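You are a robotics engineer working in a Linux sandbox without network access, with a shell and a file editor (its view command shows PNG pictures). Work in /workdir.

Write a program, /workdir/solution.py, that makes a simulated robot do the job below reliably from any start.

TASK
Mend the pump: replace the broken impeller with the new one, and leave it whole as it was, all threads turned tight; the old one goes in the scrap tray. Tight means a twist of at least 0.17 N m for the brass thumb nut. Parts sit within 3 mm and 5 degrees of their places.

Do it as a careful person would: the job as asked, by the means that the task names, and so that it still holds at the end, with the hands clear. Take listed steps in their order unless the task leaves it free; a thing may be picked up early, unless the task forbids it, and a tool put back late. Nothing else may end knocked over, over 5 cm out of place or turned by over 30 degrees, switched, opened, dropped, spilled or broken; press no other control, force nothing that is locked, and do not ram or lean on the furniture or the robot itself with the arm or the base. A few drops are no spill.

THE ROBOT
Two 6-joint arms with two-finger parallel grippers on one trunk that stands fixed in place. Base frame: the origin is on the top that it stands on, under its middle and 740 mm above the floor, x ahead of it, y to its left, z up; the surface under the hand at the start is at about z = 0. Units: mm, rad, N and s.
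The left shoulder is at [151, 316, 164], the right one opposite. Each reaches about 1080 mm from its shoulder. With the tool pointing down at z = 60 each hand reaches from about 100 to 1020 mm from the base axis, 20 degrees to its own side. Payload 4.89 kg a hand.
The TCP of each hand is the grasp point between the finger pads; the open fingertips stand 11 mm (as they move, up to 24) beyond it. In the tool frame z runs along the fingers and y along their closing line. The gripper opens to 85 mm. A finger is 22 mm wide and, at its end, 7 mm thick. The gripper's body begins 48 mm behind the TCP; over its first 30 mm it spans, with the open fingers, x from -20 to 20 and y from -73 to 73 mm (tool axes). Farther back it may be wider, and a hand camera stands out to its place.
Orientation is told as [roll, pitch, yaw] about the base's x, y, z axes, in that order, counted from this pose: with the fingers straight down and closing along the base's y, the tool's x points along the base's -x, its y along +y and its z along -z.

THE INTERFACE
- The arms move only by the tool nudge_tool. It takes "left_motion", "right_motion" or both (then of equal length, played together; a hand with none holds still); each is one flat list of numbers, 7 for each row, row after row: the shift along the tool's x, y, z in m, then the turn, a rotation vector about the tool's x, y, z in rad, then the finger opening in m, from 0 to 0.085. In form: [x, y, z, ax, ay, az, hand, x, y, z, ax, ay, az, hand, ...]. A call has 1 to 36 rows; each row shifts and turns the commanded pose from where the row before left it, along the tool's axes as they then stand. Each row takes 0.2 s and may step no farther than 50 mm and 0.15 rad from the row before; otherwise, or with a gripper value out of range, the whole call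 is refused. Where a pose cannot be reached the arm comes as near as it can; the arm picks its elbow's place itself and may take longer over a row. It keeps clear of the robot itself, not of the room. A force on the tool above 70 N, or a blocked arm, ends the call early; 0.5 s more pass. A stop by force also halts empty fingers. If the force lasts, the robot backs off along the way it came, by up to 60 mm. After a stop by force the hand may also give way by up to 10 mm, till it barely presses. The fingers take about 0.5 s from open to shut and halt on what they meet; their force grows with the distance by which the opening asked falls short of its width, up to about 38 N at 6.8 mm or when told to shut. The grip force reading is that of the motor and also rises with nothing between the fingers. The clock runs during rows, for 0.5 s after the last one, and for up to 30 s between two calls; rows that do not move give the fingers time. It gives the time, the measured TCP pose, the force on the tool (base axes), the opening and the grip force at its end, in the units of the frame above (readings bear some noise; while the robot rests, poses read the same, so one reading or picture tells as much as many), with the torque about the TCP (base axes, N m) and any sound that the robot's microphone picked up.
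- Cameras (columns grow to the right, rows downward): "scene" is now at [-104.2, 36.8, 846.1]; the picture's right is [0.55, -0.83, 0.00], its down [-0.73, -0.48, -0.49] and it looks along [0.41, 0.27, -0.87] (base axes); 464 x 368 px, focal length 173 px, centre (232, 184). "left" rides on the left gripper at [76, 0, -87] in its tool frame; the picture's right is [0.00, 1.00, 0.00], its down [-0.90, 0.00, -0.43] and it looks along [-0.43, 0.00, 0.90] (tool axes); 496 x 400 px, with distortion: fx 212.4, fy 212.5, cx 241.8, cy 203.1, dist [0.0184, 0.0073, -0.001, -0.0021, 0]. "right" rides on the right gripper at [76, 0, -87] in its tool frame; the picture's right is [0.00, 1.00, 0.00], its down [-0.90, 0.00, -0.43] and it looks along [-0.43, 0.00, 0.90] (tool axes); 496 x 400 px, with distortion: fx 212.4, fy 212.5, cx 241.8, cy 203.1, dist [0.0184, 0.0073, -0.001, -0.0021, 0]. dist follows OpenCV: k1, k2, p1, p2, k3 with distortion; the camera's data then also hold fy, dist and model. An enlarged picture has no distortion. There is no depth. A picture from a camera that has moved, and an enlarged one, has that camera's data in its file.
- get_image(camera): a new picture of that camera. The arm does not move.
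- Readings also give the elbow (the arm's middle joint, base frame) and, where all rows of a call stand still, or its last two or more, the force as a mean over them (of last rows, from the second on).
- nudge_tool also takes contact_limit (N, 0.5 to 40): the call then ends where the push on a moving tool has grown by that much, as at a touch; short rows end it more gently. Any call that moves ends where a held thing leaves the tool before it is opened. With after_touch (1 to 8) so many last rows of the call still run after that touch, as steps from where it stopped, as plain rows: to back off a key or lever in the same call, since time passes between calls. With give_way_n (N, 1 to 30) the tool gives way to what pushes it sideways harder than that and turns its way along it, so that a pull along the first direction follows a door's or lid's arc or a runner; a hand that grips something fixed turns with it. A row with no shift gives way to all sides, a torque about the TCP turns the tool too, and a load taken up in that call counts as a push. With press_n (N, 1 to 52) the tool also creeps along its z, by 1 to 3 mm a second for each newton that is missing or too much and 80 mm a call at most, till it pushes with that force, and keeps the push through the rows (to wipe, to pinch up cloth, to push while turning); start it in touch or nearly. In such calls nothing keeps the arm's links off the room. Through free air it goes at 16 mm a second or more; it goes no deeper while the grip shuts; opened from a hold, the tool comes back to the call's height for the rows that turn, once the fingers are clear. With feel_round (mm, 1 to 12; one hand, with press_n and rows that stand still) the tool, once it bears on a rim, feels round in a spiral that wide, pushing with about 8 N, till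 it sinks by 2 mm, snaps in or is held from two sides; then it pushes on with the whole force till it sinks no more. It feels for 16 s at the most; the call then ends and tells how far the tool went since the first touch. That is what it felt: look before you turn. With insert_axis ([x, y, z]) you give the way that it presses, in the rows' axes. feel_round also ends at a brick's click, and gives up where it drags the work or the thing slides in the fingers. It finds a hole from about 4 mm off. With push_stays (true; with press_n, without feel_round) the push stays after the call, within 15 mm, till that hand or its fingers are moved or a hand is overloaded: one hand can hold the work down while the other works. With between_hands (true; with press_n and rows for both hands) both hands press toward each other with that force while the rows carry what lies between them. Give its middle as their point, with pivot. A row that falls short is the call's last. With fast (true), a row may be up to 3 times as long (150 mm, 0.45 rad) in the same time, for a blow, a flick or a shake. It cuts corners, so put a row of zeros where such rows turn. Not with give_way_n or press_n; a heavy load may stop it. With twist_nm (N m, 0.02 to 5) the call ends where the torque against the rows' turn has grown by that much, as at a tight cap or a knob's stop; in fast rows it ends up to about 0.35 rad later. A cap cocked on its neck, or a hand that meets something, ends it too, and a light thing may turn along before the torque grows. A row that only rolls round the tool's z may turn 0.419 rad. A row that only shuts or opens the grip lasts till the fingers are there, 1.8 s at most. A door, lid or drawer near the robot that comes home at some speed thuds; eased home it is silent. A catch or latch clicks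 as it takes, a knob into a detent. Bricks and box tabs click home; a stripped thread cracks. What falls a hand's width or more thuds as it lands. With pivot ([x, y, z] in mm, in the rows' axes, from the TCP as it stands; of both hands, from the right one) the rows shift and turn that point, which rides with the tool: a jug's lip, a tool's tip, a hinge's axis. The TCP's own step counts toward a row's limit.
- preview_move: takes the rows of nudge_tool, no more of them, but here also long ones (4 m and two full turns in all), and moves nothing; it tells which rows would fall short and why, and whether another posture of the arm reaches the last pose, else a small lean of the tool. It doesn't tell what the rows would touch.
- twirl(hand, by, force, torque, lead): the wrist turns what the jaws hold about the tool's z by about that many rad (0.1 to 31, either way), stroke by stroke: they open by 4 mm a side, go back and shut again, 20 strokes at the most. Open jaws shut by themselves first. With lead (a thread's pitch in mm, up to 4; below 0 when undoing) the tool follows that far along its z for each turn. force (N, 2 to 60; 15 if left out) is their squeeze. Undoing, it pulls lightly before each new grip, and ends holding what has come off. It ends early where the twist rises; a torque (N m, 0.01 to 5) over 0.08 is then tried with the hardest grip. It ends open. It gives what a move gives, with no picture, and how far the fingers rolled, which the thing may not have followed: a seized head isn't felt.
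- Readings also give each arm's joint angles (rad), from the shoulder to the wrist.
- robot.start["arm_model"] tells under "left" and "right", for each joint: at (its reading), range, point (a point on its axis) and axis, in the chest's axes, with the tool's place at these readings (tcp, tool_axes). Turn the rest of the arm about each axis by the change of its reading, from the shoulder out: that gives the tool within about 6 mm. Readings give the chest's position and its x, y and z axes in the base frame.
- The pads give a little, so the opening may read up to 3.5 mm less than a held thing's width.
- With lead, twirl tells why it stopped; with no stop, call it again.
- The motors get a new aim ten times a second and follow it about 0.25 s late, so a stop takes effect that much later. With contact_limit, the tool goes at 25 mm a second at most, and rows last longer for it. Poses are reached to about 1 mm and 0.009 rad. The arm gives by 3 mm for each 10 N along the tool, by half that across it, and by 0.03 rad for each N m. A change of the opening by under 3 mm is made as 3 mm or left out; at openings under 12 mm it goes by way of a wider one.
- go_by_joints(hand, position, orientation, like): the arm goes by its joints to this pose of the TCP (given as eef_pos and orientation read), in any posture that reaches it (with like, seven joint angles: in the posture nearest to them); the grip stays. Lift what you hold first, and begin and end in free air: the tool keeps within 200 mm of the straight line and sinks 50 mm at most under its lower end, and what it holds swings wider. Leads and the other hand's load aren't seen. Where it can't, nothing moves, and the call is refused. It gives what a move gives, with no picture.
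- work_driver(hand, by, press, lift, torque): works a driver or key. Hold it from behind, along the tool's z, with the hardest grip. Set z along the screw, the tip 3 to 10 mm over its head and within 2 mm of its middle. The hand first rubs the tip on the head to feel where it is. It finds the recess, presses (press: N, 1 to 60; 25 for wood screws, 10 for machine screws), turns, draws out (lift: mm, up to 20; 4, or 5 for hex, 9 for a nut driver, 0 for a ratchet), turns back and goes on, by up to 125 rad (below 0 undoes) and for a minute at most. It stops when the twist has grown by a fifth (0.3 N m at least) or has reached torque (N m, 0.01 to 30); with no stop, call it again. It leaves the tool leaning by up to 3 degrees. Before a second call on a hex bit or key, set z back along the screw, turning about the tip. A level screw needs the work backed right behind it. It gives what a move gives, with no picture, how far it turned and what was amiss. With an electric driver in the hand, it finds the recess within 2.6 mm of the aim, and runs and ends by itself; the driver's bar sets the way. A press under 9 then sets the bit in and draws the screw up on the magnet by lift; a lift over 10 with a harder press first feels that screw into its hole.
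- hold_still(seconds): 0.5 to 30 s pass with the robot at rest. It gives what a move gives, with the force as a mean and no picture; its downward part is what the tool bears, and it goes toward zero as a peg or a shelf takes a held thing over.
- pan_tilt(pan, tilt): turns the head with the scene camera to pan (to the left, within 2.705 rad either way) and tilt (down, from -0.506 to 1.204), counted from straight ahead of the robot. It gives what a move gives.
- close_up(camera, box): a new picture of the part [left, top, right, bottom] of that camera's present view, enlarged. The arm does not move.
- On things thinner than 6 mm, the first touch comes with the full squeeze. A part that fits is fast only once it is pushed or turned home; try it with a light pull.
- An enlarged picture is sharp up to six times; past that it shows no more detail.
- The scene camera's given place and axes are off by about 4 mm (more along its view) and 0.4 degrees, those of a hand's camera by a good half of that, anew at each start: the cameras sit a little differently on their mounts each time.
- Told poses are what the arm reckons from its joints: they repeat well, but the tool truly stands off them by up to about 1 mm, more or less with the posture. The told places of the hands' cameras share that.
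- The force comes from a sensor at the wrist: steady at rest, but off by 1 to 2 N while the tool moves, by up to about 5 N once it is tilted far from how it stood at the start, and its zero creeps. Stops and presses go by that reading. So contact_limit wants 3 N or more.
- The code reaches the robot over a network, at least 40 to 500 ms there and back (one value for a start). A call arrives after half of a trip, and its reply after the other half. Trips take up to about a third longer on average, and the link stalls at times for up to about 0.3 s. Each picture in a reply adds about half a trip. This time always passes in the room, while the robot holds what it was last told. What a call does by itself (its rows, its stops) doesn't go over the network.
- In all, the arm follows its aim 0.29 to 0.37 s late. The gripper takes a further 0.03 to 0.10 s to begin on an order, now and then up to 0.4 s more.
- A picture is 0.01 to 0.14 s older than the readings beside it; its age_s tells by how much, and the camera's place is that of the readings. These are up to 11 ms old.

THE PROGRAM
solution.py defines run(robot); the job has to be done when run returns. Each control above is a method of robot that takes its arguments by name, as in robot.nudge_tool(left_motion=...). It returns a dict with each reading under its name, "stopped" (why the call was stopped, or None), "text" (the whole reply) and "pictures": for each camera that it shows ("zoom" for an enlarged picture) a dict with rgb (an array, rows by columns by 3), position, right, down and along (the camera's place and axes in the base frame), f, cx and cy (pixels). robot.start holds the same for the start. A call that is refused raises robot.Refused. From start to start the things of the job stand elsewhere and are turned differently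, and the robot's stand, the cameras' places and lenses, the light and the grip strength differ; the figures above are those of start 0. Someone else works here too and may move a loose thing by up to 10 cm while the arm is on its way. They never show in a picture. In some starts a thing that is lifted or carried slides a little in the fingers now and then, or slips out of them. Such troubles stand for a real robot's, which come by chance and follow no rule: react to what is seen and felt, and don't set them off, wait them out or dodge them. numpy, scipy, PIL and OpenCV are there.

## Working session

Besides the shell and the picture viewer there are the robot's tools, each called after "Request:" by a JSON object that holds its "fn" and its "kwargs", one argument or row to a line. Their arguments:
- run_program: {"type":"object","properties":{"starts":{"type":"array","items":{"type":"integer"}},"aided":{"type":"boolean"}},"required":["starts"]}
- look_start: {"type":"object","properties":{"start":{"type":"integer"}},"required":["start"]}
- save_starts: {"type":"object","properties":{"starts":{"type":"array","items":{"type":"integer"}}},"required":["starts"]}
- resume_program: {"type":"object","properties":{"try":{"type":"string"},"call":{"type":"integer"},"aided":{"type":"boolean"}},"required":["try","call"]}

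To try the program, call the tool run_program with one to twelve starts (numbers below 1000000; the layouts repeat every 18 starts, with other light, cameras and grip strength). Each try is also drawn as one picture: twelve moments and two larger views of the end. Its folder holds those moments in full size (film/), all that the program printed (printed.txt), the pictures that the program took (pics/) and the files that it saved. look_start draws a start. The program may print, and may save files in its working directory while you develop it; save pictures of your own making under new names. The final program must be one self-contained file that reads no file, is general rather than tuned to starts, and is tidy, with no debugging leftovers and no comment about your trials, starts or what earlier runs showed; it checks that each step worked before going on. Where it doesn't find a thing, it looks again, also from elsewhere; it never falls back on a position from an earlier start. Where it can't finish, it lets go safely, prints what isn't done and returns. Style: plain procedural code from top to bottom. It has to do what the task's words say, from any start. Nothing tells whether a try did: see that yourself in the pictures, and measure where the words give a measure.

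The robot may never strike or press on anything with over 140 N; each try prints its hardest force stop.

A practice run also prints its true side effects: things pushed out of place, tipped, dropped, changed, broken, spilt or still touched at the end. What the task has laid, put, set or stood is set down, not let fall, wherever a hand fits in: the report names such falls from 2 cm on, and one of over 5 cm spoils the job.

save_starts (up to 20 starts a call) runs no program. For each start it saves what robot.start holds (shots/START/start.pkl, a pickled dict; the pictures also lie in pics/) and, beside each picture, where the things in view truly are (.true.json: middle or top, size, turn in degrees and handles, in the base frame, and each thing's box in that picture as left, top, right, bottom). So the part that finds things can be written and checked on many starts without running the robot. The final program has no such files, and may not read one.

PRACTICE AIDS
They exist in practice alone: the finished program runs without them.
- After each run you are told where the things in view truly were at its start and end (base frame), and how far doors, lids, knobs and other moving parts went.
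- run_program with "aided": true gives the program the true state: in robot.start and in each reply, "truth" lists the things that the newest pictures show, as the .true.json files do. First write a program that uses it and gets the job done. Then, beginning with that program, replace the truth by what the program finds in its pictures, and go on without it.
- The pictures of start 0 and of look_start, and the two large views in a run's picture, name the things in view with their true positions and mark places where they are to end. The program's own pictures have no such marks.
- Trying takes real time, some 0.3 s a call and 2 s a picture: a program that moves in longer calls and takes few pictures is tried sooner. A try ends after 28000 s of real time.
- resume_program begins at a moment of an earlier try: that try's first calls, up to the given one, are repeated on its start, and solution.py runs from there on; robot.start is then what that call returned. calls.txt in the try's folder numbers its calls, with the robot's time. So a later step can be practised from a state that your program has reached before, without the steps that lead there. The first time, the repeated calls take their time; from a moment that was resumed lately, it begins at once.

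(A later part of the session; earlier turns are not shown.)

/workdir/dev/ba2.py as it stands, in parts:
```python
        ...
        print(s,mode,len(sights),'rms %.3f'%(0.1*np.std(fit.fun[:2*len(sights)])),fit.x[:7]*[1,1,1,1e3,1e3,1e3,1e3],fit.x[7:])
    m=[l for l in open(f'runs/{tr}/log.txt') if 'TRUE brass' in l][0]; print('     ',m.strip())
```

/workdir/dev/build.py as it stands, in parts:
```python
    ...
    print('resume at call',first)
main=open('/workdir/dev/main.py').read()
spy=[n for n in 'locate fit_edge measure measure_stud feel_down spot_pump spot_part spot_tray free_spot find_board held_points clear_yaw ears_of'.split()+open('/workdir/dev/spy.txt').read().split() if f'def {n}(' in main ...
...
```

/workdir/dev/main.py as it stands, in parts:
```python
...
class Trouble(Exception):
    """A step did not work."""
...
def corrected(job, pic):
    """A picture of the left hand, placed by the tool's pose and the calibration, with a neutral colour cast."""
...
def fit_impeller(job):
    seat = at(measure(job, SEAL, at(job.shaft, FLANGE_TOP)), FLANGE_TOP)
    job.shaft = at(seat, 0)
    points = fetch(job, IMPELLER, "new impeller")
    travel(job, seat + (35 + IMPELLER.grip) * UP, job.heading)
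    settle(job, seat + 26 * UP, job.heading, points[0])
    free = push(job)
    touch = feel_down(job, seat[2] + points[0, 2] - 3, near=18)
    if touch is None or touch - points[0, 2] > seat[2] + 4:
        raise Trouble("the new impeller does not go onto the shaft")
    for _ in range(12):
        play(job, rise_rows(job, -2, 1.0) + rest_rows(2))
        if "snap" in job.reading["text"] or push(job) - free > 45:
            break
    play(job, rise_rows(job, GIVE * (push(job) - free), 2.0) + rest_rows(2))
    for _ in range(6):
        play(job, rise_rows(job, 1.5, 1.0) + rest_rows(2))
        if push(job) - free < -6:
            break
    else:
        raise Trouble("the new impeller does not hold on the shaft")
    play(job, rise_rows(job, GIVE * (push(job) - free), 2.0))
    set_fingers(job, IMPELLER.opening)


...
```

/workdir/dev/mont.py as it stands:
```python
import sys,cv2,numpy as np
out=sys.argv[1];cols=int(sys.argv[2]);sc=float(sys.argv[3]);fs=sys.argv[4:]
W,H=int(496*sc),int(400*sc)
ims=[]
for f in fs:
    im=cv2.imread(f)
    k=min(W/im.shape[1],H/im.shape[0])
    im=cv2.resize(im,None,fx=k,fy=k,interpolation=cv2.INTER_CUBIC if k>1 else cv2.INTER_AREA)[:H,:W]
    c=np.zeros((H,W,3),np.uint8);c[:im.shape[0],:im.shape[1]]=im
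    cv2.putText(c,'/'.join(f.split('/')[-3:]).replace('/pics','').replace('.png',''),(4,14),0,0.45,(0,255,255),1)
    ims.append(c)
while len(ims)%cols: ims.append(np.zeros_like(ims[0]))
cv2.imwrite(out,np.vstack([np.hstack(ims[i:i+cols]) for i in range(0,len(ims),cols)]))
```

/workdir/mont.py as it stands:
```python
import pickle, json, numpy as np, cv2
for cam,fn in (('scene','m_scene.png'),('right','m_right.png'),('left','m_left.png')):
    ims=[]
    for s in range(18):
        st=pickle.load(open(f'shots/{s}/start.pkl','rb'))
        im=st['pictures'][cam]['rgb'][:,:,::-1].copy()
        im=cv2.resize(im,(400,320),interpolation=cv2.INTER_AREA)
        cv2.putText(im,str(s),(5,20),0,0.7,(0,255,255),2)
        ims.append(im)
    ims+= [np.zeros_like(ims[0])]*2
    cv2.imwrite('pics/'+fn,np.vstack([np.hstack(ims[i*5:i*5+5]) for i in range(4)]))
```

```bash
cd /workdir; grep -H -B2 -A5 "held thing left" runs/*/log.txt | grep -v "fit_edge\|locate" | sed 's/runs\///; s/\/log.txt//' | cut -c1-260; for s in 2 5; do grep -n "TRUE brass" runs/019_start$s/log.txt | awk 'NR>60' | grep -E ", (2[1-9])\.0\), -?[0-9.]+, [0-9][0-9]+\)" | head -3;  done
```

```text
019_start15-#201 t=367.9 lay_aside>put_down>travel>roll_wrist l n=2  p=[348.9, 302.6, 184.9] o=[0.005, 0.005, 1.591] F=[0.5, 0.3, -0.5] Tz=-0.02 op=13.3 j6=1.529  
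019_start15-        TRUE new impeller [((349.0, 303.0, 153.0), 102.0, 1)]
019_start15:#202 t=370.0 lay_aside>put_down>travel>move l n=7  p=[228.7, 79.5, 184.1] o=[0.006, -0.007, 0.785] F=[0.2, 0.1, -0.3] Tz=-0.01 op=0.0 j6=1.543 STOP stopped in row 7 (left hand): the held thing left the tool; the commanded pose is now the measured o
019_start15-        TRUE new impeller [((194.0, 136.0, 33.0), 129.0, 60)]
019_start15-#203 t=372.5 fit_impeller>measure>travel>move l n=9  p=[348.3, 302.3, 176.5] o=[-0.002, -0.002, 1.625] F=[0.44, 0.66, -0.34] Tz=-0.01 op=0.0 j6=1.569  
019_start15-        TRUE new impeller [((203.0, 154.0, 24.0), -156.0, 123)]
019_start15-#204 fit_impeller>measure>look_at>close_up close_up
--
019_start4-#323 t=595.7 lay_aside>put_down>travel>move l n=3  p=[174.0, 141.2, 93.6] o=[0.002, -0.004, 0.789] F=[0.0, -0.2, 0.2] Tz=0.01 op=13.2 j6=1.513  
019_start4-        TRUE new impeller [((174.0, 141.0, 64.0), 10.0, 0)]
019_start4:#324 t=597.1 lay_aside>put_down>feel_down l n=27 {'contact_limit': 4.0} p=[173.6, 141.0, 82.3] o=[0.004, -0.004, 0.789] F=[0.4, -0.5, -0.4] Tz=0.01 op=0.0 j6=1.513 STOP stopped in row 5 (left hand): the held thing left the tool; the commanded pose i
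019_start4-        TRUE new impeller [((173.0, 141.0, 24.0), 11.0, 0)]
019_start4-#325 t=598.6 fit_impeller>measure>travel>move l n=3  p=[173.9, 141.0, 176.3] o=[0.0, -0.004, 0.789] F=[0.1, -0.3, -1.1] Tz=0.01 op=0.0 j6=1.513  
019_start4-#326 t=600.8 fit_impeller>measure>travel>move l n=7  p=[351.5, 228.4, 175.7] o=[-0.002, 0.007, 1.38] F=[0.72, 0.07, -0.66] Tz=0.01 op=0.0 j6=1.564  
019_start4-#327 fit_impeller>measure>look_at>close_up close_up
--
019_start8-#468 t=826.4 fit_nut>start_nut>fetch>lift>move l n=5  p=[314.1, 88.6, 172.0] o=[0.002, -0.003, 0.785] F=[0.1, -0.6, -0.3] Tz=0.01 op=24.8 j6=1.379  
019_start8-        TRUE brass thumb nut [((313.0, 88.0, 151.0), -10.0, 0), ((170.0, 139.0, 20.0), -107.0, 0)]
019_start8:#469 t=828.1 fit_nut>start_nut>travel>roll_wrist l n=4  p=[314.3, 88.5, 172.0] o=[-0.005, 0.0, 2.184] F=[0.1, -0.2, -0.2] Tz=0.0 op=0.0 j6=2.777 STOP stopped in row 4 (left hand): the held thing left the tool; the commanded pose is now the measured 
019_start8-        TRUE brass thumb nut [((315.0, 87.0, 20.0), 39.0, 0), ((170.0, 139.0, 20.0), -107.0, 0)]
019_start8-#470 t=829.4 fit_nut>start_nut>measure_stud>travel>roll_wrist l n=2  p=[314.3, 88.5, 171.9] o=[-0.005, 0.0, 1.62] F=[0.3, -0.5, -0.2] Tz=0.0 op=0.0 j6=2.211  
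019_start8-#471 t=832.0 fit_nut>start_nut>measure_stud>travel>move l n=8  p=[335.1, 324.3, 176.3] o=[0.004, 0.0, 2.356] F=[-0.32, 0.37, 0.14] Tz=0.02 op=0.0 j6=2.213  
019_start8-#472 fit_nut>start_nut>measure_stud>look_at>close_up close_up
675:        TRUE brass thumb nut [((182.0, 193.0, 24.0), -133.0, 90), ((314.0, 86.0, 20.0), -75.0, 0)]
677:        TRUE brass thumb nut [((182.0, 193.0, 24.0), -132.0, 90), ((314.0, 86.0, 20.0), -75.0, 0)]
705:        TRUE brass thumb nut [((182.0, 193.0, 24.0), -132.0, 90), ((312.0, 87.0, 20.0), -75.0, 0)]
631:        TRUE brass thumb nut [((216.0, 211.0, 22.0), -132.0, 46), ((225.0, 73.0, 20.0), -85.0, 0)]
633:        TRUE brass thumb nut [((216.0, 211.0, 22.0), -132.0, 45), ((225.0, 73.0, 20.0), -85.0, 0)]
670:        TRUE brass thumb nut [((216.0, 211.0, 22.0), -132.0, 45), ((225.0, 73.0, 20.0), -86.0, 0)]
```

```bash
cd /workdir; ls runs/019_start15 runs/019_start15/film; ls runs/019_start15/pics | grep png | tail -75 | tr '\n' ' '; cat runs/019_start15/calls.txt | tail -3; cat runs/019_start5/printed.txt | tail -30
```

```text
runs/019_start15:
calls.txt
film
film.png
job0.pkl
job1.pkl
job2.pkl
job3.pkl
job4.pkl
job5.pkl
job6.pkl
log.txt
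pics
printed.txt
solution.py

runs/019_start15/film:
00_0s.png
01_29s.png
02_52s.png
03_80s.png
04_105s.png
05_133s.png
06_179s.png
07_225s.png
08_281s.png
09_349s.png
10_433s.png
11_521s.png
000_left.png 000_right.png 000_scene.png 005_left.png 016_zoom.png 019_zoom.png 023_zoom.png 026_zoom.png 030_zoom.png 033_zoom.png 037_left.png 041_left.png 044_zoom.png 048_zoom.png 097_zoom.png 100_zoom.png 145_zoom.png 148_zoom.png 167_zoom.png 170_zoom.png 201_left.png 211_zoom.png 214_zoom.png 217_left.png 220_zoom.png 242_zoom.png 245_zoom.png 248_left.png 250_left.png 253_left.png 258_zoom.png 262_left.png 265_zoom.png 269_zoom.png 272_zoom.png 276_left.png 278_left.png 281_left.png 285_zoom.png 289_left.png 292_zoom.png 297_zoom.png 300_zoom.png 303_left.png 305_left.png 308_left.png 312_zoom.png 317_left.png 320_zoom.png 324_zoom.png 327_zoom.png 330_left.png 332_left.png 336_left.png 340_zoom.png 344_left.png 347_zoom.png 351_zoom.png 354_zoom.png 358_left.png 360_left.png 363_left.png 367_zoom.png 371_left.png 326 519.9 s nudge_tool
327 520.0 s get_image
328 521.4 s nudge_tool
the nut has slid in the fingers
the nut has slid in the fingers
the fingers missed the nut
the nut has slid in the fingers
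the nut has slid in the fingers
the nut has slid in the fingers
Stopped: the nut has slid in the fingers. Not done: screw the first nut tight, screw the second nut tight.
```

```bash
cd /workdir; sed -n '600,632p' runs/019_start5/log.txt | grep -v fit_edge | cut -c1-200; echo; sed -n '655,676p' runs/019_start2/log.txt | grep -v fit_edge| cut -c1-200; sed -n '/==== step 8/,$p' runs/019_start5/log.txt | grep -n -B3 -A6 "set_fingers" | grep -A8 -B8 "op=0\.\|op=[0-9]\.[0-9] " | cut -c1-200 | head -40; python3 dev/mont.py /tmp/m.png 3 1.0 runs/019_start15/pics/{248_left,250_left,253_left}.png
```

```text
        TRUE brass thumb nut [((388.0, 266.0, 149.0), -100.0, 0), ((225.0, 73.0, 20.0), -85.0, 0)]
#320 t=579.3 fit_nut>lay_aside>put_down>travel>move l n=5  p=[229.1, 143.8, 172.0] o=[0.005, -0.003, 0.78] F=[-0.5, 1.1, -1.0] Tz=-0.02 op=24.8 j6=1.377  
        TRUE brass thumb nut [((230.0, 145.0, 150.0), -131.0, 0), ((225.0, 73.0, 20.0), -85.0, 0)]
#321 t=580.8 fit_nut>lay_aside>put_down>travel>move l n=3  p=[230.6, 144.4, 80.8] o=[-0.004, 0.002, 0.78] F=[-0.2, 0.1, -1.1] Tz=-0.01 op=24.8 j6=1.37  
        TRUE brass thumb nut [((231.0, 145.0, 59.0), -131.0, 0), ((225.0, 73.0, 20.0), -85.0, 0)]
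#322 t=585.8 fit_nut>lay_aside>put_down>feel_down l n=27 {'contact_limit': 4.0} p=[230.7, 144.6, 41.3] o=[-0.002, 0.002, 0.78] F=[0.3, 0.1, -0.3] Tz=-0.01 op=24.8 j6=1.37 STOP stopped in row 22 (left 
        TRUE brass thumb nut [((231.0, 145.0, 20.0), -131.0, 0), ((225.0, 73.0, 20.0), -85.0, 0)]
      = feel_down [] 41.10999999999999
#323 t=587.5 fit_nut>lay_aside>put_down>set_fingers l n=3  p=[230.7, 144.6, 41.3] o=[-0.002, 0.002, 0.78] F=[-0.01, 0.21, -0.34] Tz=0.0 op=37.7 j6=1.37  
#324 t=588.8 fit_nut>lay_aside>put_down>move l n=2  p=[229.9, 144.2, 91.3] o=[-0.004, 0.002, 0.782] F=[-0.2, 0.2, -0.8] Tz=-0.04 op=37.7 j6=1.372  
#325 t=590.3 fit_nut>start_nut>measure_stud>travel>move l n=3  p=[229.7, 144.0, 176.4] o=[0.002, -0.002, 0.78] F=[-0.1, 0.5, -0.9] Tz=-0.03 op=37.7 j6=1.375  
#326 t=591.7 fit_nut>start_nut>measure_stud>travel>roll_wrist l n=3  p=[229.8, 143.9, 176.1] o=[0.004, -0.001, 1.636] F=[-0.4, 0.6, -0.6] Tz=-0.02 op=37.7 j6=2.227  
#327 t=594.2 fit_nut>start_nut>measure_stud>travel>move l n=8  p=[334.5, 319.9, 176.7] o=[-0.004, -0.002, 2.353] F=[-0.24, 0.73, -0.18] Tz=-0.02 op=37.7 j6=2.231  
#328 fit_nut>start_nut>measure_stud>look_at>close_up close_up
      = locate ['stud'] [388.63 265.68 118.  ]
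#329 t=596.8 fit_nut>start_nut>measure_stud>travel>roll_wrist l n=7  p=[334.6, 319.8, 176.6] o=[0.0, 0.0, -0.48] F=[0.3, 0.1, -0.5] Tz=-0.01 op=37.7 j6=-0.606  
#330 t=598.9 fit_nut>start_nut>measure_stud>travel>move l n=6  p=[442.2, 211.0, 176.3] o=[0.0, 0.002, -0.789] F=[0.25, -0.11, -0.62] Tz=-0.03 op=37.7 j6=-0.6  
#331 fit_nut>start_nut>measure_stud>look_at>close_up close_up
      = locate ['stud'] [388.43 265.18 118.  ]
      = measure_stud [] [388.53 265.43 118.  ]
#332 t=601.1 fit_nut>start_nut>fetch>find_part>travel>roll_wrist l n=5  p=[442.2, 211.2, 176.2] o=[0.002, -0.002, 1.093] F=[-0.4, 0.4, -0.6] Tz=-0.01 op=85.3 j6=1.281  
#333 t=603.4 fit_nut>start_nut>fetch>find_part>travel>move l n=7  p=[250.5, 166.6, 229.4] o=[0.002, -0.003, 0.782] F=[-0.1, 1.3, -0.5] Tz=-0.01 op=85.3 j6=1.274  
#334 fit_nut>start_nut>fetch>find_part>picture get_image
      = spot_part ['nut'] [array([230.91, 143.56,  11.  ]), array([224.91,  71.56,  11.  ])]
      = clear_yaw ['nut'] 0.7818329970830897
#335 t=605.2 fit_nut>start_nut>fetch>find_part>travel>move l n=2  p=[231.2, 143.7, 176.4] o=[-0.002, 0.0, 0.782] F=[-0.2, 0.4, -0.3] Tz=0.0 op=85.3 j6=1.372  
#336 t=607.1 fit_nut>start_nut>fetch>find_part>travel>move l n=5  p=[230.9, 143.8, 96.0] o=[-0.003, 0.002, 0.782] F=[0.14, 0.27, -1.08] Tz=0.0 op=85.3 j6=1.372  
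#337 fit_nut>start_nut>fetch>find_part>look_at>close_up close_up
      = locate ['nut'] [231.2  143.59  11.  ]
#338 t=608.7 fit_nut>start_nut>fetch>move l n=2  p=[231.2, 143.5, 71.1] o=[0.004, -0.002, 0.782] F=[-0.3, 0.1, -0.3] Tz=-0.02 op=38.4 j6=1.375  
        TRUE brass thumb nut [((216.0, 211.0, 22.0), -132.0, 46), ((225.0, 73.0, 20.0), -85.0, 0)]
#339 t=611.0 fit_nut>start_nut>fetch l n=7 {'contact_limit': 5} p=[231.5, 143.0, 42.7] o=[0.004, -0.002, 0.782] F=[-0.9, 0.5, -0.4] Tz=0.0 op=38.4 j6=1.375  

      = feel_down [] 40.08999999999999
#352 t=638.9 fit_nut>lay_aside>put_down>set_fingers l n=3  p=[247.5, 127.2, 40.7] o=[0.001, 0.0, 0.784] F=[0.21, -0.19, 0.57] Tz=-0.01 op=38.4 j6=1.389  
#353 t=640.2 fit_nut>lay_aside>put_down>move l n=2  p=[246.5, 128.0, 90.8] o=[0.0, 0.0, 0.784] F=[0.0, -0.2, -0.2] Tz=-0.03 op=38.4 j6=1.389  
#354 t=641.8 fit_nut>start_nut>measure_stud>travel>move l n=3  p=[247.0, 128.8, 176.1] o=[0.001, 0.0, 0.784] F=[0.8, -0.1, 0.2] Tz=-0.02 op=38.4 j6=1.386  
#355 t=643.2 fit_nut>start_nut>measure_stud>travel>roll_wrist l n=3  p=[247.1, 128.7, 175.8] o=[0.003, 0.001, 1.613] F=[0.3, -0.8, -0.6] Tz=-0.03 op=38.4 j6=2.211  
#356 t=645.8 fit_nut>start_nut>measure_stud>travel>move l n=8  p=[333.2, 322.1, 176.8] o=[-0.004, 0.004, 2.351] F=[0.91, -0.24, 0.81] Tz=-0.02 op=38.4 j6=2.215  
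#357 fit_nut>start_nut>measure_stud>look_at>close_up close_up
      = locate ['stud'] [387.24 268.67 118.  ]
#358 t=648.4 fit_nut>start_nut>measure_stud>travel>roll_wrist l n=7  p=[333.3, 322.0, 176.8] o=[0.0, -0.004, -0.473] F=[-0.1, -0.4, 0.3] Tz=-0.02 op=38.4 j6=-0.611  
#359 t=650.5 fit_nut>start_nut>measure_stud>travel>move l n=6  p=[441.5, 214.9, 176.6] o=[0.0, 0.003, -0.78] F=[0.9, -1.12, 0.37] Tz=-0.01 op=38.4 j6=-0.6  
#360 fit_nut>start_nut>measure_stud>look_at>close_up close_up
      = locate ['stud'] [386.84 267.97 118.  ]
      = measure_stud [] [387.04 268.32 118.  ]
#361 t=652.8 fit_nut>start_nut>fetch>find_part>travel>roll_wrist l n=5  p=[441.5, 215.0, 176.6] o=[0.004, -0.002, 1.121] F=[0.6, 0.0, -0.4] Tz=-0.01 op=85.2 j6=1.3  
#362 t=654.9 fit_nut>start_nut>fetch>find_part>travel>move l n=6  p=[267.7, 150.2, 230.1] o=[-0.004, 0.0, 0.782] F=[0.2, -0.1, 0.4] Tz=-0.02 op=84.8 j6=1.293  
#363 fit_nut>start_nut>fetch>find_part>picture get_image
      = spot_part ['nut'] [array([246.39, 128.52,  11.  ])]
      = clear_yaw ['nut'] 0.7841796207289417
#364 t=656.7 fit_nut>start_nut>fetch>find_part>travel>move l n=2  p=[246.5, 128.5, 176.7] o=[-0.001, 0.0, 0.784] F=[0.0, -0.1, 0.7] Tz=-0.02 op=84.8 j6=1.388  
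#365 t=658.6 fit_nut>start_nut>fetch>find_part>travel>move l n=5  p=[246.5, 128.5, 96.5] o=[0.0, 0.002, 0.784] F=[0.85, -1.06, -0.04] Tz=-0.02 op=84.8 j6=1.388  
        TRUE brass thumb nut [((182.0, 193.0, 24.0), -133.0, 90), ((314.0, 86.0, 20.0), -75.0, 0)]
#366 fit_nut>start_nut>fetch>find_part>look_at>close_up close_up
141-#326 t=591.7 fit_nut>start_nut>measure_stud>travel>roll_wrist l n=3  p=[229.8, 143.9, 176.1] o=[0.004, -0.001, 1.636] F=[-0.4, 0.6, -0.6] Tz=-0.02 op=37.7 j6=2.227  
142-#327 t=594.2 fit_nut>start_nut>measure_stud>travel>move l n=8  p=[334.5, 319.9, 176.7] o=[-0.004, -0.002, 2.353] F=[-0.24, 0.73, -0.18] Tz=-0.02 op=37.7 j6=2.231  
143-#328 fit_nut>start_nut>measure_stud>look_at>close_up close_up
144-      = locate ['stud'] [388.63 265.68 118.  ]
--
162-#339 t=611.0 fit_nut>start_nut>fetch l n=7 {'contact_limit': 5} p=[231.5, 143.0, 42.7] o=[0.004, -0.002, 0.782] F=[-0.9, 0.5, -0.4] Tz=0.0 op=38.4 j6=1.375  
163-        TRUE brass thumb nut [((216.0, 211.0, 22.0), -132.0, 45), ((225.0, 73.0, 20.0), -85.0, 0)]
164-#340 t=612.1 fit_nut>start_nut>fetch>settle>move l n=1  p=[231.5, 143.2, 41.6] o=[0.004, -0.002, 0.782] F=[-0.3, 0.3, -0.3] Tz=0.0 op=38.4 j6=1.375  
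165:#341 t=613.7 fit_nut>start_nut>fetch>grip>set_fingers l n=3  p=[230.9, 143.9, 41.7] o=[0.004, -0.002, 0.782] F=[-0.53, 0.16, -0.29] Tz=0.0 op=0.0 j6=1.374  
166:#342 t=615.4 fit_nut>start_nut>fetch>grip>set_fingers l n=3  p=[230.9, 143.9, 41.7] o=[0.004, -0.002, 0.782] F=[-0.63, 0.11, -0.24] Tz=0.0 op=38.1 j6=1.374  
167-#343 t=617.1 fit_nut>start_nut>measure_stud>travel>move l n=4  p=[231.0, 143.9, 176.3] o=[-0.004, -0.002, 0.782] F=[-0.4, 0.7, -0.5] Tz=-0.02 op=38.1 j6=1.374  
168-#344 t=618.6 fit_nut>start_nut>measure_stud>travel>roll_wrist l n=3  p=[231.1, 143.9, 176.2] o=[-0.003, 0.005, 1.637] F=[0.2, 0.1, -0.7] Tz=-0.01 op=38.1 j6=2.225  
169-#345 t=621.0 fit_nut>start_nut>measure_stud>travel>move l n=8  p=[335.1, 319.1, 176.0] o=[0.004, -0.007, 2.348] F=[0.34, 1.21, -0.78] Tz=0.0 op=38.1 j6=2.229  
170-#346 fit_nut>start_nut>measure_stud>look_at>close_up close_up
171-      = locate ['stud'] [388.53 265.48 118.  ]
172-#347 t=623.7 fit_nut>start_nut>measure_stud>travel>roll_wrist l n=7  p=[335.1, 318.9, 175.9] o=[0.0, 0.003, -0.483] F=[-0.5, 0.5, -0.6] Tz=-0.03 op=38.1 j6=-0.604  
--
```

View /tmp/m.png

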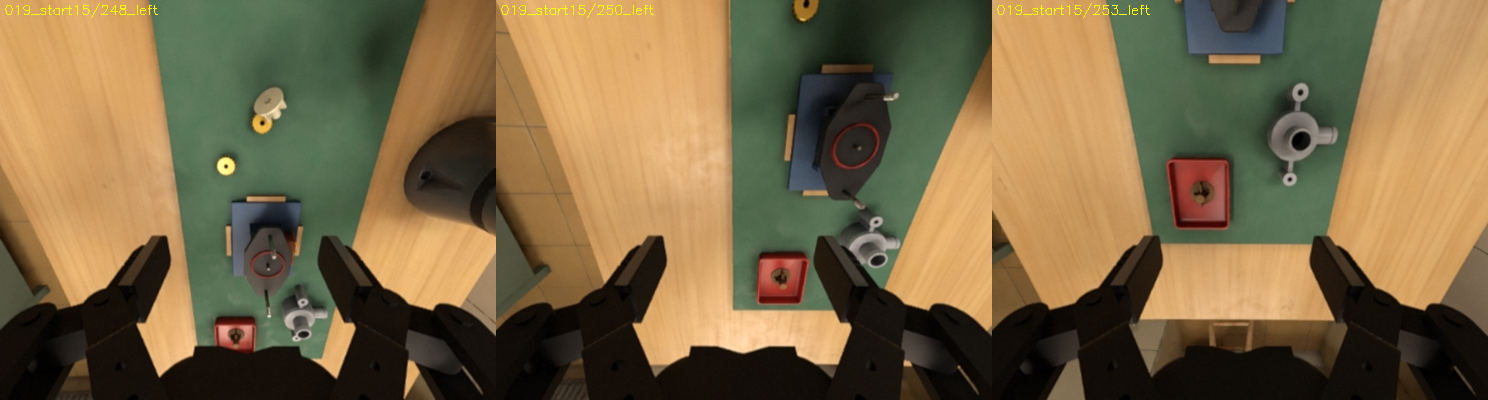

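```bash
cd /workdir; python3 - <<'E'
s=open('dev/main.py').read()
s=s.replace('''touch - points[0, 2] > seat[2] + 4:
        raise Trouble("the new impeller does not go onto the shaft")
    for _ in range(12):''','''touch - points[0, 2] > seat[2] + 11:
        raise Trouble("the new impeller does not go onto the shaft")
    for _ in range(14):''')
open('dev/main.py','w').write(s)
E
python3 dev/build.py
```

```text
(no output)
```

Request:
{"fn": "run_program", "kwargs": {
  "starts": [0,3,4,6,10,11,12,13,14,16],
  "aided": true
}}

```text
start 0: the program ran to its end; ended at 682 s after 375 calls; force stops 0; side effects: none; picture: runs/020_start0/film.png
truly, at the start (base frame, mm): pump housing middle [343.0, 241.0, 105.0], turned -135.0 degrees; new impeller middle [239.0, 102.0, 24.0], turned 151.0 degrees; brass thumb nut middle [388.0, 268.0, 116.0], turned -135.0 degrees; brass thumb nut middle [315.0, 195.0, 116.0], turned -135.0 degrees; pump scrap top [562.0, 371.0, 15.0], turned -135.0 degrees; drain pump motor middle [350.0, 230.0, 65.0], turned -135.0 degrees; green work board middle [343.0, 237.0, 9.0], turned -135.0 degrees; scrap tray middle [562.0, 371.0, 22.0], turned -135.0 degrees
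truly, at the end (base frame, mm): pump housing middle [343.0, 240.0, 104.0], turned -136.0 degrees; brass thumb nut middle [389.0, 268.0, 116.0], turned -72.0 degrees; brass thumb nut middle [316.0, 195.0, 116.0], turned -37.0 degrees; broken impeller middle [563.0, 372.0, 28.0], turned 45.0 degrees; pump scrap top [562.0, 371.0, 15.0], turned -135.0 degrees; drain pump motor middle [351.0, 230.0, 65.0], turned -135.0 degrees; green work board middle [343.0, 237.0, 9.0], turned -135.0 degrees; scrap tray middle [562.0, 371.0, 22.0], turned -135.0 degrees
The pump is mended.

start 3: the program ran to its end; ended at 673 s after 370 calls; force stops 0; side effects: none; picture: runs/020_start3/film.png
truly, at the start (base frame, mm): pump housing middle [343.0, 311.0, 105.0], turned -135.0 degrees; new impeller middle [223.0, 200.0, 24.0], turned 57.0 degrees; brass thumb nut middle [388.0, 339.0, 116.0], turned -135.0 degrees; brass thumb nut middle [315.0, 266.0, 116.0], turned -135.0 degrees; pump scrap top [562.0, 442.0, 15.0], turned -135.0 degrees; drain pump motor middle [350.0, 301.0, 65.0], turned -135.0 degrees; scrap tray middle [562.0, 442.0, 22.0], turned -135.0 degrees; green work board middle [343.0, 308.0, 9.0], turned -135.0 degrees
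truly, at the end (base frame, mm): pump housing middle [343.0, 312.0, 104.0], turned -135.0 degrees; brass thumb nut middle [388.0, 339.0, 116.0], turned 90.0 degrees; brass thumb nut middle [315.0, 266.0, 116.0], turned 52.0 degrees; broken impeller middle [562.0, 442.0, 28.0], turned 45.0 degrees; pump scrap top [562.0, 442.0, 15.0], turned -135.0 degrees; drain pump motor middle [350.0, 301.0, 65.0], turned -135.0 degrees; green work board middle [343.0, 308.0, 9.0], turned -135.0 degrees; scrap tray middle [562.0, 442.0, 22.0], turned -135.0 degrees
The pump is mended.

start 4: the program ran to its end; ended at 808 s after 426 calls; force stops 0; side effects: none; picture: runs/020_start4/film.png
truly, at the start (base frame, mm): pump housing middle [343.0, 241.0, 105.0], turned -135.0 degrees; new impeller middle [383.0, 99.0, 24.0], turned 24.0 degrees; brass thumb nut middle [388.0, 268.0, 116.0], turned -135.0 degrees; brass thumb nut middle [315.0, 195.0, 116.0], turned -135.0 degrees; pump scrap top [562.0, 371.0, 15.0], turned -135.0 degrees; drain pump motor middle [350.0, 230.0, 65.0], turned -135.0 degrees; scrap tray middle [562.0, 371.0, 22.0], turned -135.0 degrees; green work board middle [343.0, 237.0, 9.0], turned -135.0 degrees
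truly, at the end (base frame, mm): pump housing middle [343.0, 240.0, 104.0], turned -136.0 degrees; brass thumb nut middle [389.0, 268.0, 116.0], turned 18.0 degrees; brass thumb nut middle [315.0, 195.0, 116.0], turned 10.0 degrees; broken impeller middle [562.0, 370.0, 28.0], turned 30.0 degrees; pump scrap top [562.0, 371.0, 15.0], turned -135.0 degrees; drain pump motor middle [350.0, 230.0, 65.0], turned -135.0 degrees; green work board middle [343.0, 237.0, 9.0], turned -135.0 degrees; scrap tray middle [562.0, 371.0, 22.0], turned -135.0 degrees
the housing does not go down over the studs
The pump is mended.

start 6: the program ran to its end; ended at 668 s after 370 calls; force stops 0; side effects: none; picture: runs/020_start6/film.png
truly, at the start (base frame, mm): pump housing middle [343.0, 241.0, 105.0], turned -135.0 degrees; new impeller middle [412.0, 127.0, 24.0], turned 29.0 degrees; brass thumb nut middle [388.0, 268.0, 116.0], turned -135.0 degrees; brass thumb nut middle [315.0, 195.0, 116.0], turned -135.0 degrees; pump scrap top [562.0, 371.0, 15.0], turned -135.0 degrees; drain pump motor middle [350.0, 230.0, 65.0], turned -135.0 degrees; green work board middle [343.0, 237.0, 9.0], turned -135.0 degrees; scrap tray middle [562.0, 371.0, 22.0], turned -135.0 degrees
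truly, at the end (base frame, mm): pump housing middle [343.0, 241.0, 104.0], turned -136.0 degrees; brass thumb nut middle [388.0, 268.0, 116.0], turned 11.0 degrees; brass thumb nut middle [315.0, 195.0, 116.0], turned 17.0 degrees; broken impeller middle [562.0, 371.0, 28.0], turned 46.0 degrees; pump scrap top [562.0, 371.0, 15.0], turned -135.0 degrees; drain pump motor middle [349.0, 230.0, 65.0], turned -136.0 degrees; green work board middle [343.0, 237.0, 9.0], turned -135.0 degrees; scrap tray middle [562.0, 371.0, 22.0], turned -135.0 degrees
The pump is mended.

start 10: the program ran to its end; ended at 713 s after 362 calls; force stops 0; side effects: none; picture: runs/020_start10/film.png
truly, at the start (base frame, mm): pump housing middle [343.0, 241.0, 105.0], turned -135.0 degrees; new impeller middle [292.0, 62.0, 24.0], turned 79.0 degrees; brass thumb nut middle [388.0, 268.0, 116.0], turned -135.0 degrees; brass thumb nut middle [315.0, 195.0, 116.0], turned -135.0 degrees; pump scrap top [562.0, 371.0, 15.0], turned -135.0 degrees; scrap tray middle [562.0, 371.0, 22.0], turned -135.0 degrees; drain pump motor middle [350.0, 230.0, 65.0], turned -135.0 degrees; green work board middle [343.0, 237.0, 9.0], turned -135.0 degrees
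truly, at the end (base frame, mm): pump housing middle [342.0, 241.0, 104.0], turned -135.0 degrees; brass thumb nut middle [388.0, 268.0, 116.0], turned 61.0 degrees; brass thumb nut middle [315.0, 196.0, 116.0], turned 11.0 degrees; broken impeller middle [562.0, 373.0, 28.0], turned 45.0 degrees; pump scrap top [562.0, 371.0, 15.0], turned -135.0 degrees; drain pump motor middle [350.0, 230.0, 65.0], turned -135.0 degrees; green work board middle [343.0, 237.0, 9.0], turned -135.0 degrees; scrap tray middle [562.0, 371.0, 22.0], turned -135.0 degrees
The pump is mended.

start 11: the program ran to its end; ended at 737 s after 415 calls; force stops 0; side effects: none; picture: runs/020_start11/film.png
truly, at the start (base frame, mm): pump housing middle [343.0, 241.0, 105.0], turned -135.0 degrees; new impeller middle [390.0, 120.0, 24.0], turned -18.0 degrees; brass thumb nut middle [388.0, 268.0, 116.0], turned -135.0 degrees; brass thumb nut middle [315.0, 195.0, 116.0], turned -135.0 degrees; pump scrap top [562.0, 371.0, 15.0], turned -135.0 degrees; drain pump motor middle [350.0, 230.0, 65.0], turned -135.0 degrees; scrap tray middle [562.0, 371.0, 22.0], turned -135.0 degrees; green work board middle [343.0, 237.0, 9.0], turned -135.0 degrees
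truly, at the end (base frame, mm): pump housing middle [343.0, 241.0, 104.0], turned -136.0 degrees; brass thumb nut middle [389.0, 268.0, 116.0], turned 11.0 degrees; brass thumb nut middle [315.0, 195.0, 116.0], turned 12.0 degrees; broken impeller middle [564.0, 371.0, 28.0], turned 45.0 degrees; pump scrap top [563.0, 371.0, 15.0], turned -135.0 degrees; drain pump motor middle [350.0, 230.0, 65.0], turned -136.0 degrees; green work board middle [343.0, 237.0, 9.0], turned -135.0 degrees; scrap tray middle [563.0, 371.0, 22.0], turned -135.0 degrees
the fingers missed the nut
the nut does not go onto the stud
The pump is mended.

start 12: the program ran to its end; ended at 138 s after 73 calls; force stops 0; side effects: none; picture: runs/020_start12/film.png
truly, at the start (base frame, mm): pump housing middle [343.0, 241.0, 105.0], turned -135.0 degrees; new impeller middle [334.0, 36.0, 24.0], turned 125.0 degrees; brass thumb nut middle [388.0, 268.0, 116.0], turned -135.0 degrees; brass thumb nut middle [315.0, 195.0, 116.0], turned -135.0 degrees; pump scrap top [562.0, 371.0, 15.0], turned -135.0 degrees; scrap tray middle [562.0, 371.0, 22.0], turned -135.0 degrees; drain pump motor middle [350.0, 230.0, 65.0], turned -135.0 degrees; green work board middle [343.0, 237.0, 9.0], turned -135.0 degrees
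truly, at the end (base frame, mm): pump housing middle [343.0, 241.0, 105.0], turned -135.0 degrees; new impeller middle [335.0, 36.0, 24.0], turned 125.0 degrees; brass thumb nut middle [249.0, 128.0, 20.0], turned -88.0 degrees; brass thumb nut middle [316.0, 195.0, 116.0], turned -135.0 degrees; broken impeller middle [350.0, 230.0, 87.0], turned -135.0 degrees; drain pump motor middle [350.0, 230.0, 65.0], turned -135.0 degrees; green work board middle [343.0, 237.0, 9.0], turned -135.0 degrees
Stopped: the nut left the fingers. Not done: take the first nut off, take the second nut off, take the housing off, pull the old impeller, put the old impeller in the tray, press the new impeller on, put the housing back, screw the first nut tight, screw the second nut tight.

start 13: the program ran to its end; ended at 273 s after 134 calls; force stops 0; side effects: none; picture: runs/020_start13/film.png
truly, at the start (base frame, mm): pump housing middle [343.0, 241.0, 105.0], turned -135.0 degrees; new impeller middle [335.0, 35.0, 24.0], turned -91.0 degrees; brass thumb nut middle [388.0, 268.0, 116.0], turned -135.0 degrees; brass thumb nut middle [315.0, 195.0, 116.0], turned -135.0 degrees; pump scrap top [562.0, 371.0, 15.0], turned -135.0 degrees; drain pump motor middle [350.0, 230.0, 65.0], turned -135.0 degrees; green work board middle [343.0, 237.0, 9.0], turned -135.0 degrees; scrap tray middle [562.0, 371.0, 22.0], turned -135.0 degrees
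truly, at the end (base frame, mm): pump housing middle [406.0, 408.0, 42.0], turned -135.0 degrees; new impeller middle [335.0, 35.0, 24.0], turned -91.0 degrees; brass thumb nut middle [248.0, 125.0, 20.0], turned -86.0 degrees; brass thumb nut middle [179.0, 143.0, 20.0], turned -81.0 degrees; broken impeller middle [350.0, 230.0, 87.0], turned -135.0 degrees; pump scrap top [562.0, 371.0, 15.0], turned -135.0 degrees; drain pump motor middle [350.0, 230.0, 65.0], turned -135.0 degrees; scrap tray middle [562.0, 371.0, 22.0], turned -135.0 degrees; green work board middle [343.0, 237.0, 9.0], turned -135.0 degrees
Stopped: the housing left the fingers. Not done: take the housing off, pull the old impeller, put the old impeller in the tray, press the new impeller on, put the housing back, screw the first nut tight, screw the second nut tight.

start 14: the program ran to its end; ended at 686 s after 389 calls; force stops 0; side effects: none; picture: runs/020_start14/film.png
truly, at the start (base frame, mm): pump housing middle [343.0, 241.0, 105.0], turned -135.0 degrees; new impeller middle [286.0, 45.0, 24.0], turned 54.0 degrees; brass thumb nut middle [388.0, 268.0, 116.0], turned -135.0 degrees; brass thumb nut middle [315.0, 195.0, 116.0], turned -135.0 degrees; pump scrap top [562.0, 371.0, 15.0], turned -135.0 degrees; drain pump motor middle [350.0, 230.0, 65.0], turned -135.0 degrees; green work board middle [343.0, 237.0, 9.0], turned -135.0 degrees; scrap tray middle [562.0, 371.0, 22.0], turned -135.0 degrees
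truly, at the end (base frame, mm): pump housing middle [343.0, 242.0, 104.0], turned -135.0 degrees; brass thumb nut middle [389.0, 269.0, 116.0], turned 27.0 degrees; brass thumb nut middle [316.0, 196.0, 116.0], turned 13.0 degrees; broken impeller middle [562.0, 371.0, 28.0], turned 45.0 degrees; pump scrap top [562.0, 371.0, 15.0], turned -135.0 degrees; drain pump motor middle [351.0, 231.0, 65.0], turned -135.0 degrees; green work board middle [343.0, 237.0, 9.0], turned -135.0 degrees; scrap tray middle [562.0, 371.0, 22.0], turned -135.0 degrees
The pump is mended.

start 16: the program ran to its end; ended at 229 s after 112 calls; force stops 0; side effects: none; picture: runs/020_start16/film.png
truly, at the start (base frame, mm): pump housing middle [343.0, 241.0, 105.0], turned -135.0 degrees; new impeller middle [325.0, 30.0, 24.0], turned -79.0 degrees; brass thumb nut middle [388.0, 268.0, 116.0], turned -135.0 degrees; brass thumb nut middle [315.0, 195.0, 116.0], turned -135.0 degrees; pump scrap top [562.0, 371.0, 15.0], turned -135.0 degrees; scrap tray middle [562.0, 371.0, 22.0], turned -135.0 degrees; drain pump motor middle [350.0, 230.0, 65.0], turned -135.0 degrees; green work board middle [343.0, 237.0, 9.0], turned -135.0 degrees
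truly, at the end (base frame, mm): pump housing middle [343.0, 241.0, 105.0], turned -135.0 degrees; new impeller middle [325.0, 30.0, 24.0], turned -79.0 degrees; brass thumb nut middle [247.0, 127.0, 20.0], turned -87.0 degrees; brass thumb nut middle [209.0, 111.0, 20.0], turned 154.0 degrees; broken impeller middle [350.0, 230.0, 87.0], turned -135.0 degrees; drain pump motor middle [350.0, 230.0, 65.0], turned -135.0 degrees; green work board middle [343.0, 237.0, 9.0], turned -135.0 degrees
Stopped: the nut left the fingers. Not done: take the second nut off, take the housing off, pull the old impeller, put the old impeller in the tray, press the new impeller on, put the housing back, screw the first nut tight, screw the second nut tight.
```

```bash
cd /workdir; for s in 12 13 16; do grep -B9 -A2 "held thing left" runs/020_start$s/log.txt | grep -v "fit_edge\|locate" | cut -c1-230; echo; done
```

```text
        TRUE brass thumb nut [((388.0, 268.0, 152.0), 33.0, 0), ((316.0, 195.0, 116.0), -135.0, 0)]
      = free_spot ['nut'] [248.24 128.16  11.  ]
      = clear_yaw ['nut'] 0.7872298623469229
#68 t=129.9 take_nut_off>lay_aside>put_down>travel>roll_wrist l n=4  p=[388.7, 268.5, 172.0] o=[0.009, -0.004, 1.339] F=[-0.1, -0.3, -0.5] Tz=0.01 op=24.5 j6=1.395  
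        TRUE brass thumb nut [((388.0, 269.0, 151.0), -54.0, 1), ((316.0, 195.0, 116.0), -135.0, 0)]
#69 t=131.7 take_nut_off>lay_aside>put_down>travel>move l n=5  p=[247.6, 128.1, 171.9] o=[-0.003, -0.002, 0.787] F=[0.1, 0.0, -0.1] Tz=-0.01 op=24.5 j6=1.391  
        TRUE brass thumb nut [((248.0, 128.0, 151.0), -85.0, 0), ((316.0, 195.0, 116.0), -135.0, 0)]
#70 t=133.1 take_nut_off>lay_aside>put_down>travel>move l n=3  p=[248.5, 127.7, 81.8] o=[-0.004, -0.002, 0.789] F=[-0.1, 0.0, -0.2] Tz=0.01 op=24.5 j6=1.391  
        TRUE brass thumb nut [((248.0, 128.0, 61.0), -85.0, 0), ((316.0, 195.0, 116.0), -135.0, 0)]
#71 t=135.0 take_nut_off>lay_aside>put_down>feel_down l n=27 {'contact_limit': 4.0} p=[248.9, 127.2, 61.7] o=[-0.002, -0.002, 0.789] F=[0.0, -0.3, 0.2] Tz=0.02 op=0.0 j6=1.393 STOP stopped in row 7 (left hand): the held thing left
        TRUE brass thumb nut [((249.0, 128.0, 20.0), -88.0, 0), ((316.0, 195.0, 116.0), -135.0, 0)]
Traceback (most recent call last):

        TRUE pump housing [((342.0, 241.0, 172.0), -135.0, 0)]
      = free_spot ['housing'] [413.51 398.39  11.  ]
      = clear_yaw ['housing'] 0.784
#129 t=266.1 take_housing_off>lay_aside>put_down>travel>roll_wrist l n=2  p=[350.1, 230.2, 207.6] o=[-0.002, 0.002, 0.274] F=[0.4, -0.2, -0.9] Tz=0.0 op=28.4 j6=0.454  
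        TRUE pump housing [((348.0, 243.0, 173.0), -164.0, 0)]
#130 t=268.0 take_housing_off>lay_aside>put_down>travel>move l n=5  p=[414.2, 398.8, 206.6] o=[0.002, 0.0, 0.782] F=[0.6, -0.2, -0.7] Tz=0.01 op=28.4 j6=0.457  
        TRUE pump housing [((407.0, 409.0, 172.0), -135.0, 0)]
#131 t=269.4 take_housing_off>lay_aside>put_down>travel>move l n=3  p=[413.3, 398.3, 116.7] o=[0.002, 0.0, 0.782] F=[0.5, -0.3, 0.2] Tz=0.01 op=28.7 j6=0.457  
        TRUE pump housing [((410.0, 395.0, 54.0), -137.0, 21)]
#132 t=270.1 take_housing_off>lay_aside>put_down>feel_down l n=27 {'contact_limit': 4.0} p=[413.3, 398.2, 115.5] o=[-0.005, 0.003, 0.782] F=[0.0, 0.0, -0.2] Tz=0.01 op=0.0 j6=0.45 STOP stopped in row 1 (left hand): the held thing 
        TRUE pump housing [((406.0, 408.0, 42.0), -135.0, 0)]
Traceback (most recent call last):

        TRUE brass thumb nut [((247.0, 127.0, 20.0), -87.0, 0), ((315.0, 195.0, 125.0), 29.0, 0)]
#108 t=223.6 take_nut_off>unscrew_nut>lift l n=5 {'contact_limit': 7} p=[314.0, 195.9, 156.6] o=[-0.003, -0.002, 2.588] F=[0.1, -0.1, -0.7] Tz=-0.01 op=24.8 j6=2.906  
        TRUE brass thumb nut [((247.0, 127.0, 20.0), -87.0, 0), ((315.0, 196.0, 136.0), 29.0, 0)]
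#109 t=224.5 take_nut_off>unscrew_nut>lift>move l n=1  p=[313.8, 196.1, 171.1] o=[-0.003, -0.002, 2.588] F=[0.2, -0.1, -0.4] Tz=-0.02 op=24.8 j6=2.906  
        TRUE brass thumb nut [((247.0, 127.0, 20.0), -87.0, 0), ((314.0, 196.0, 150.0), 29.0, 0)]
      = free_spot ['nut'] [178.19 143.46  11.  ]
      = clear_yaw ['nut'] 0.7815997701112739
#110 t=226.1 take_nut_off>lay_aside>put_down>travel>roll_wrist l n=4  p=[313.8, 196.1, 171.3] o=[0.0, 0.002, 1.171] F=[0.0, -0.2, -0.6] Tz=0.0 op=24.8 j6=1.485  
        TRUE brass thumb nut [((247.0, 127.0, 20.0), -87.0, 0), ((315.0, 195.0, 150.0), -52.0, 0)]
#111 t=227.6 take_nut_off>lay_aside>put_down>travel>move l n=4  p=[178.7, 143.8, 170.7] o=[-0.003, -0.007, 0.782] F=[0.4, -0.3, 0.0] Tz=0.01 op=0.0 j6=1.489 STOP stopped in row 4 (left hand): the held thing left the tool; the comm
        TRUE brass thumb nut [((247.0, 127.0, 20.0), -87.0, 0), ((209.0, 111.0, 20.0), 154.0, 180)]
Traceback (most recent call last):
```

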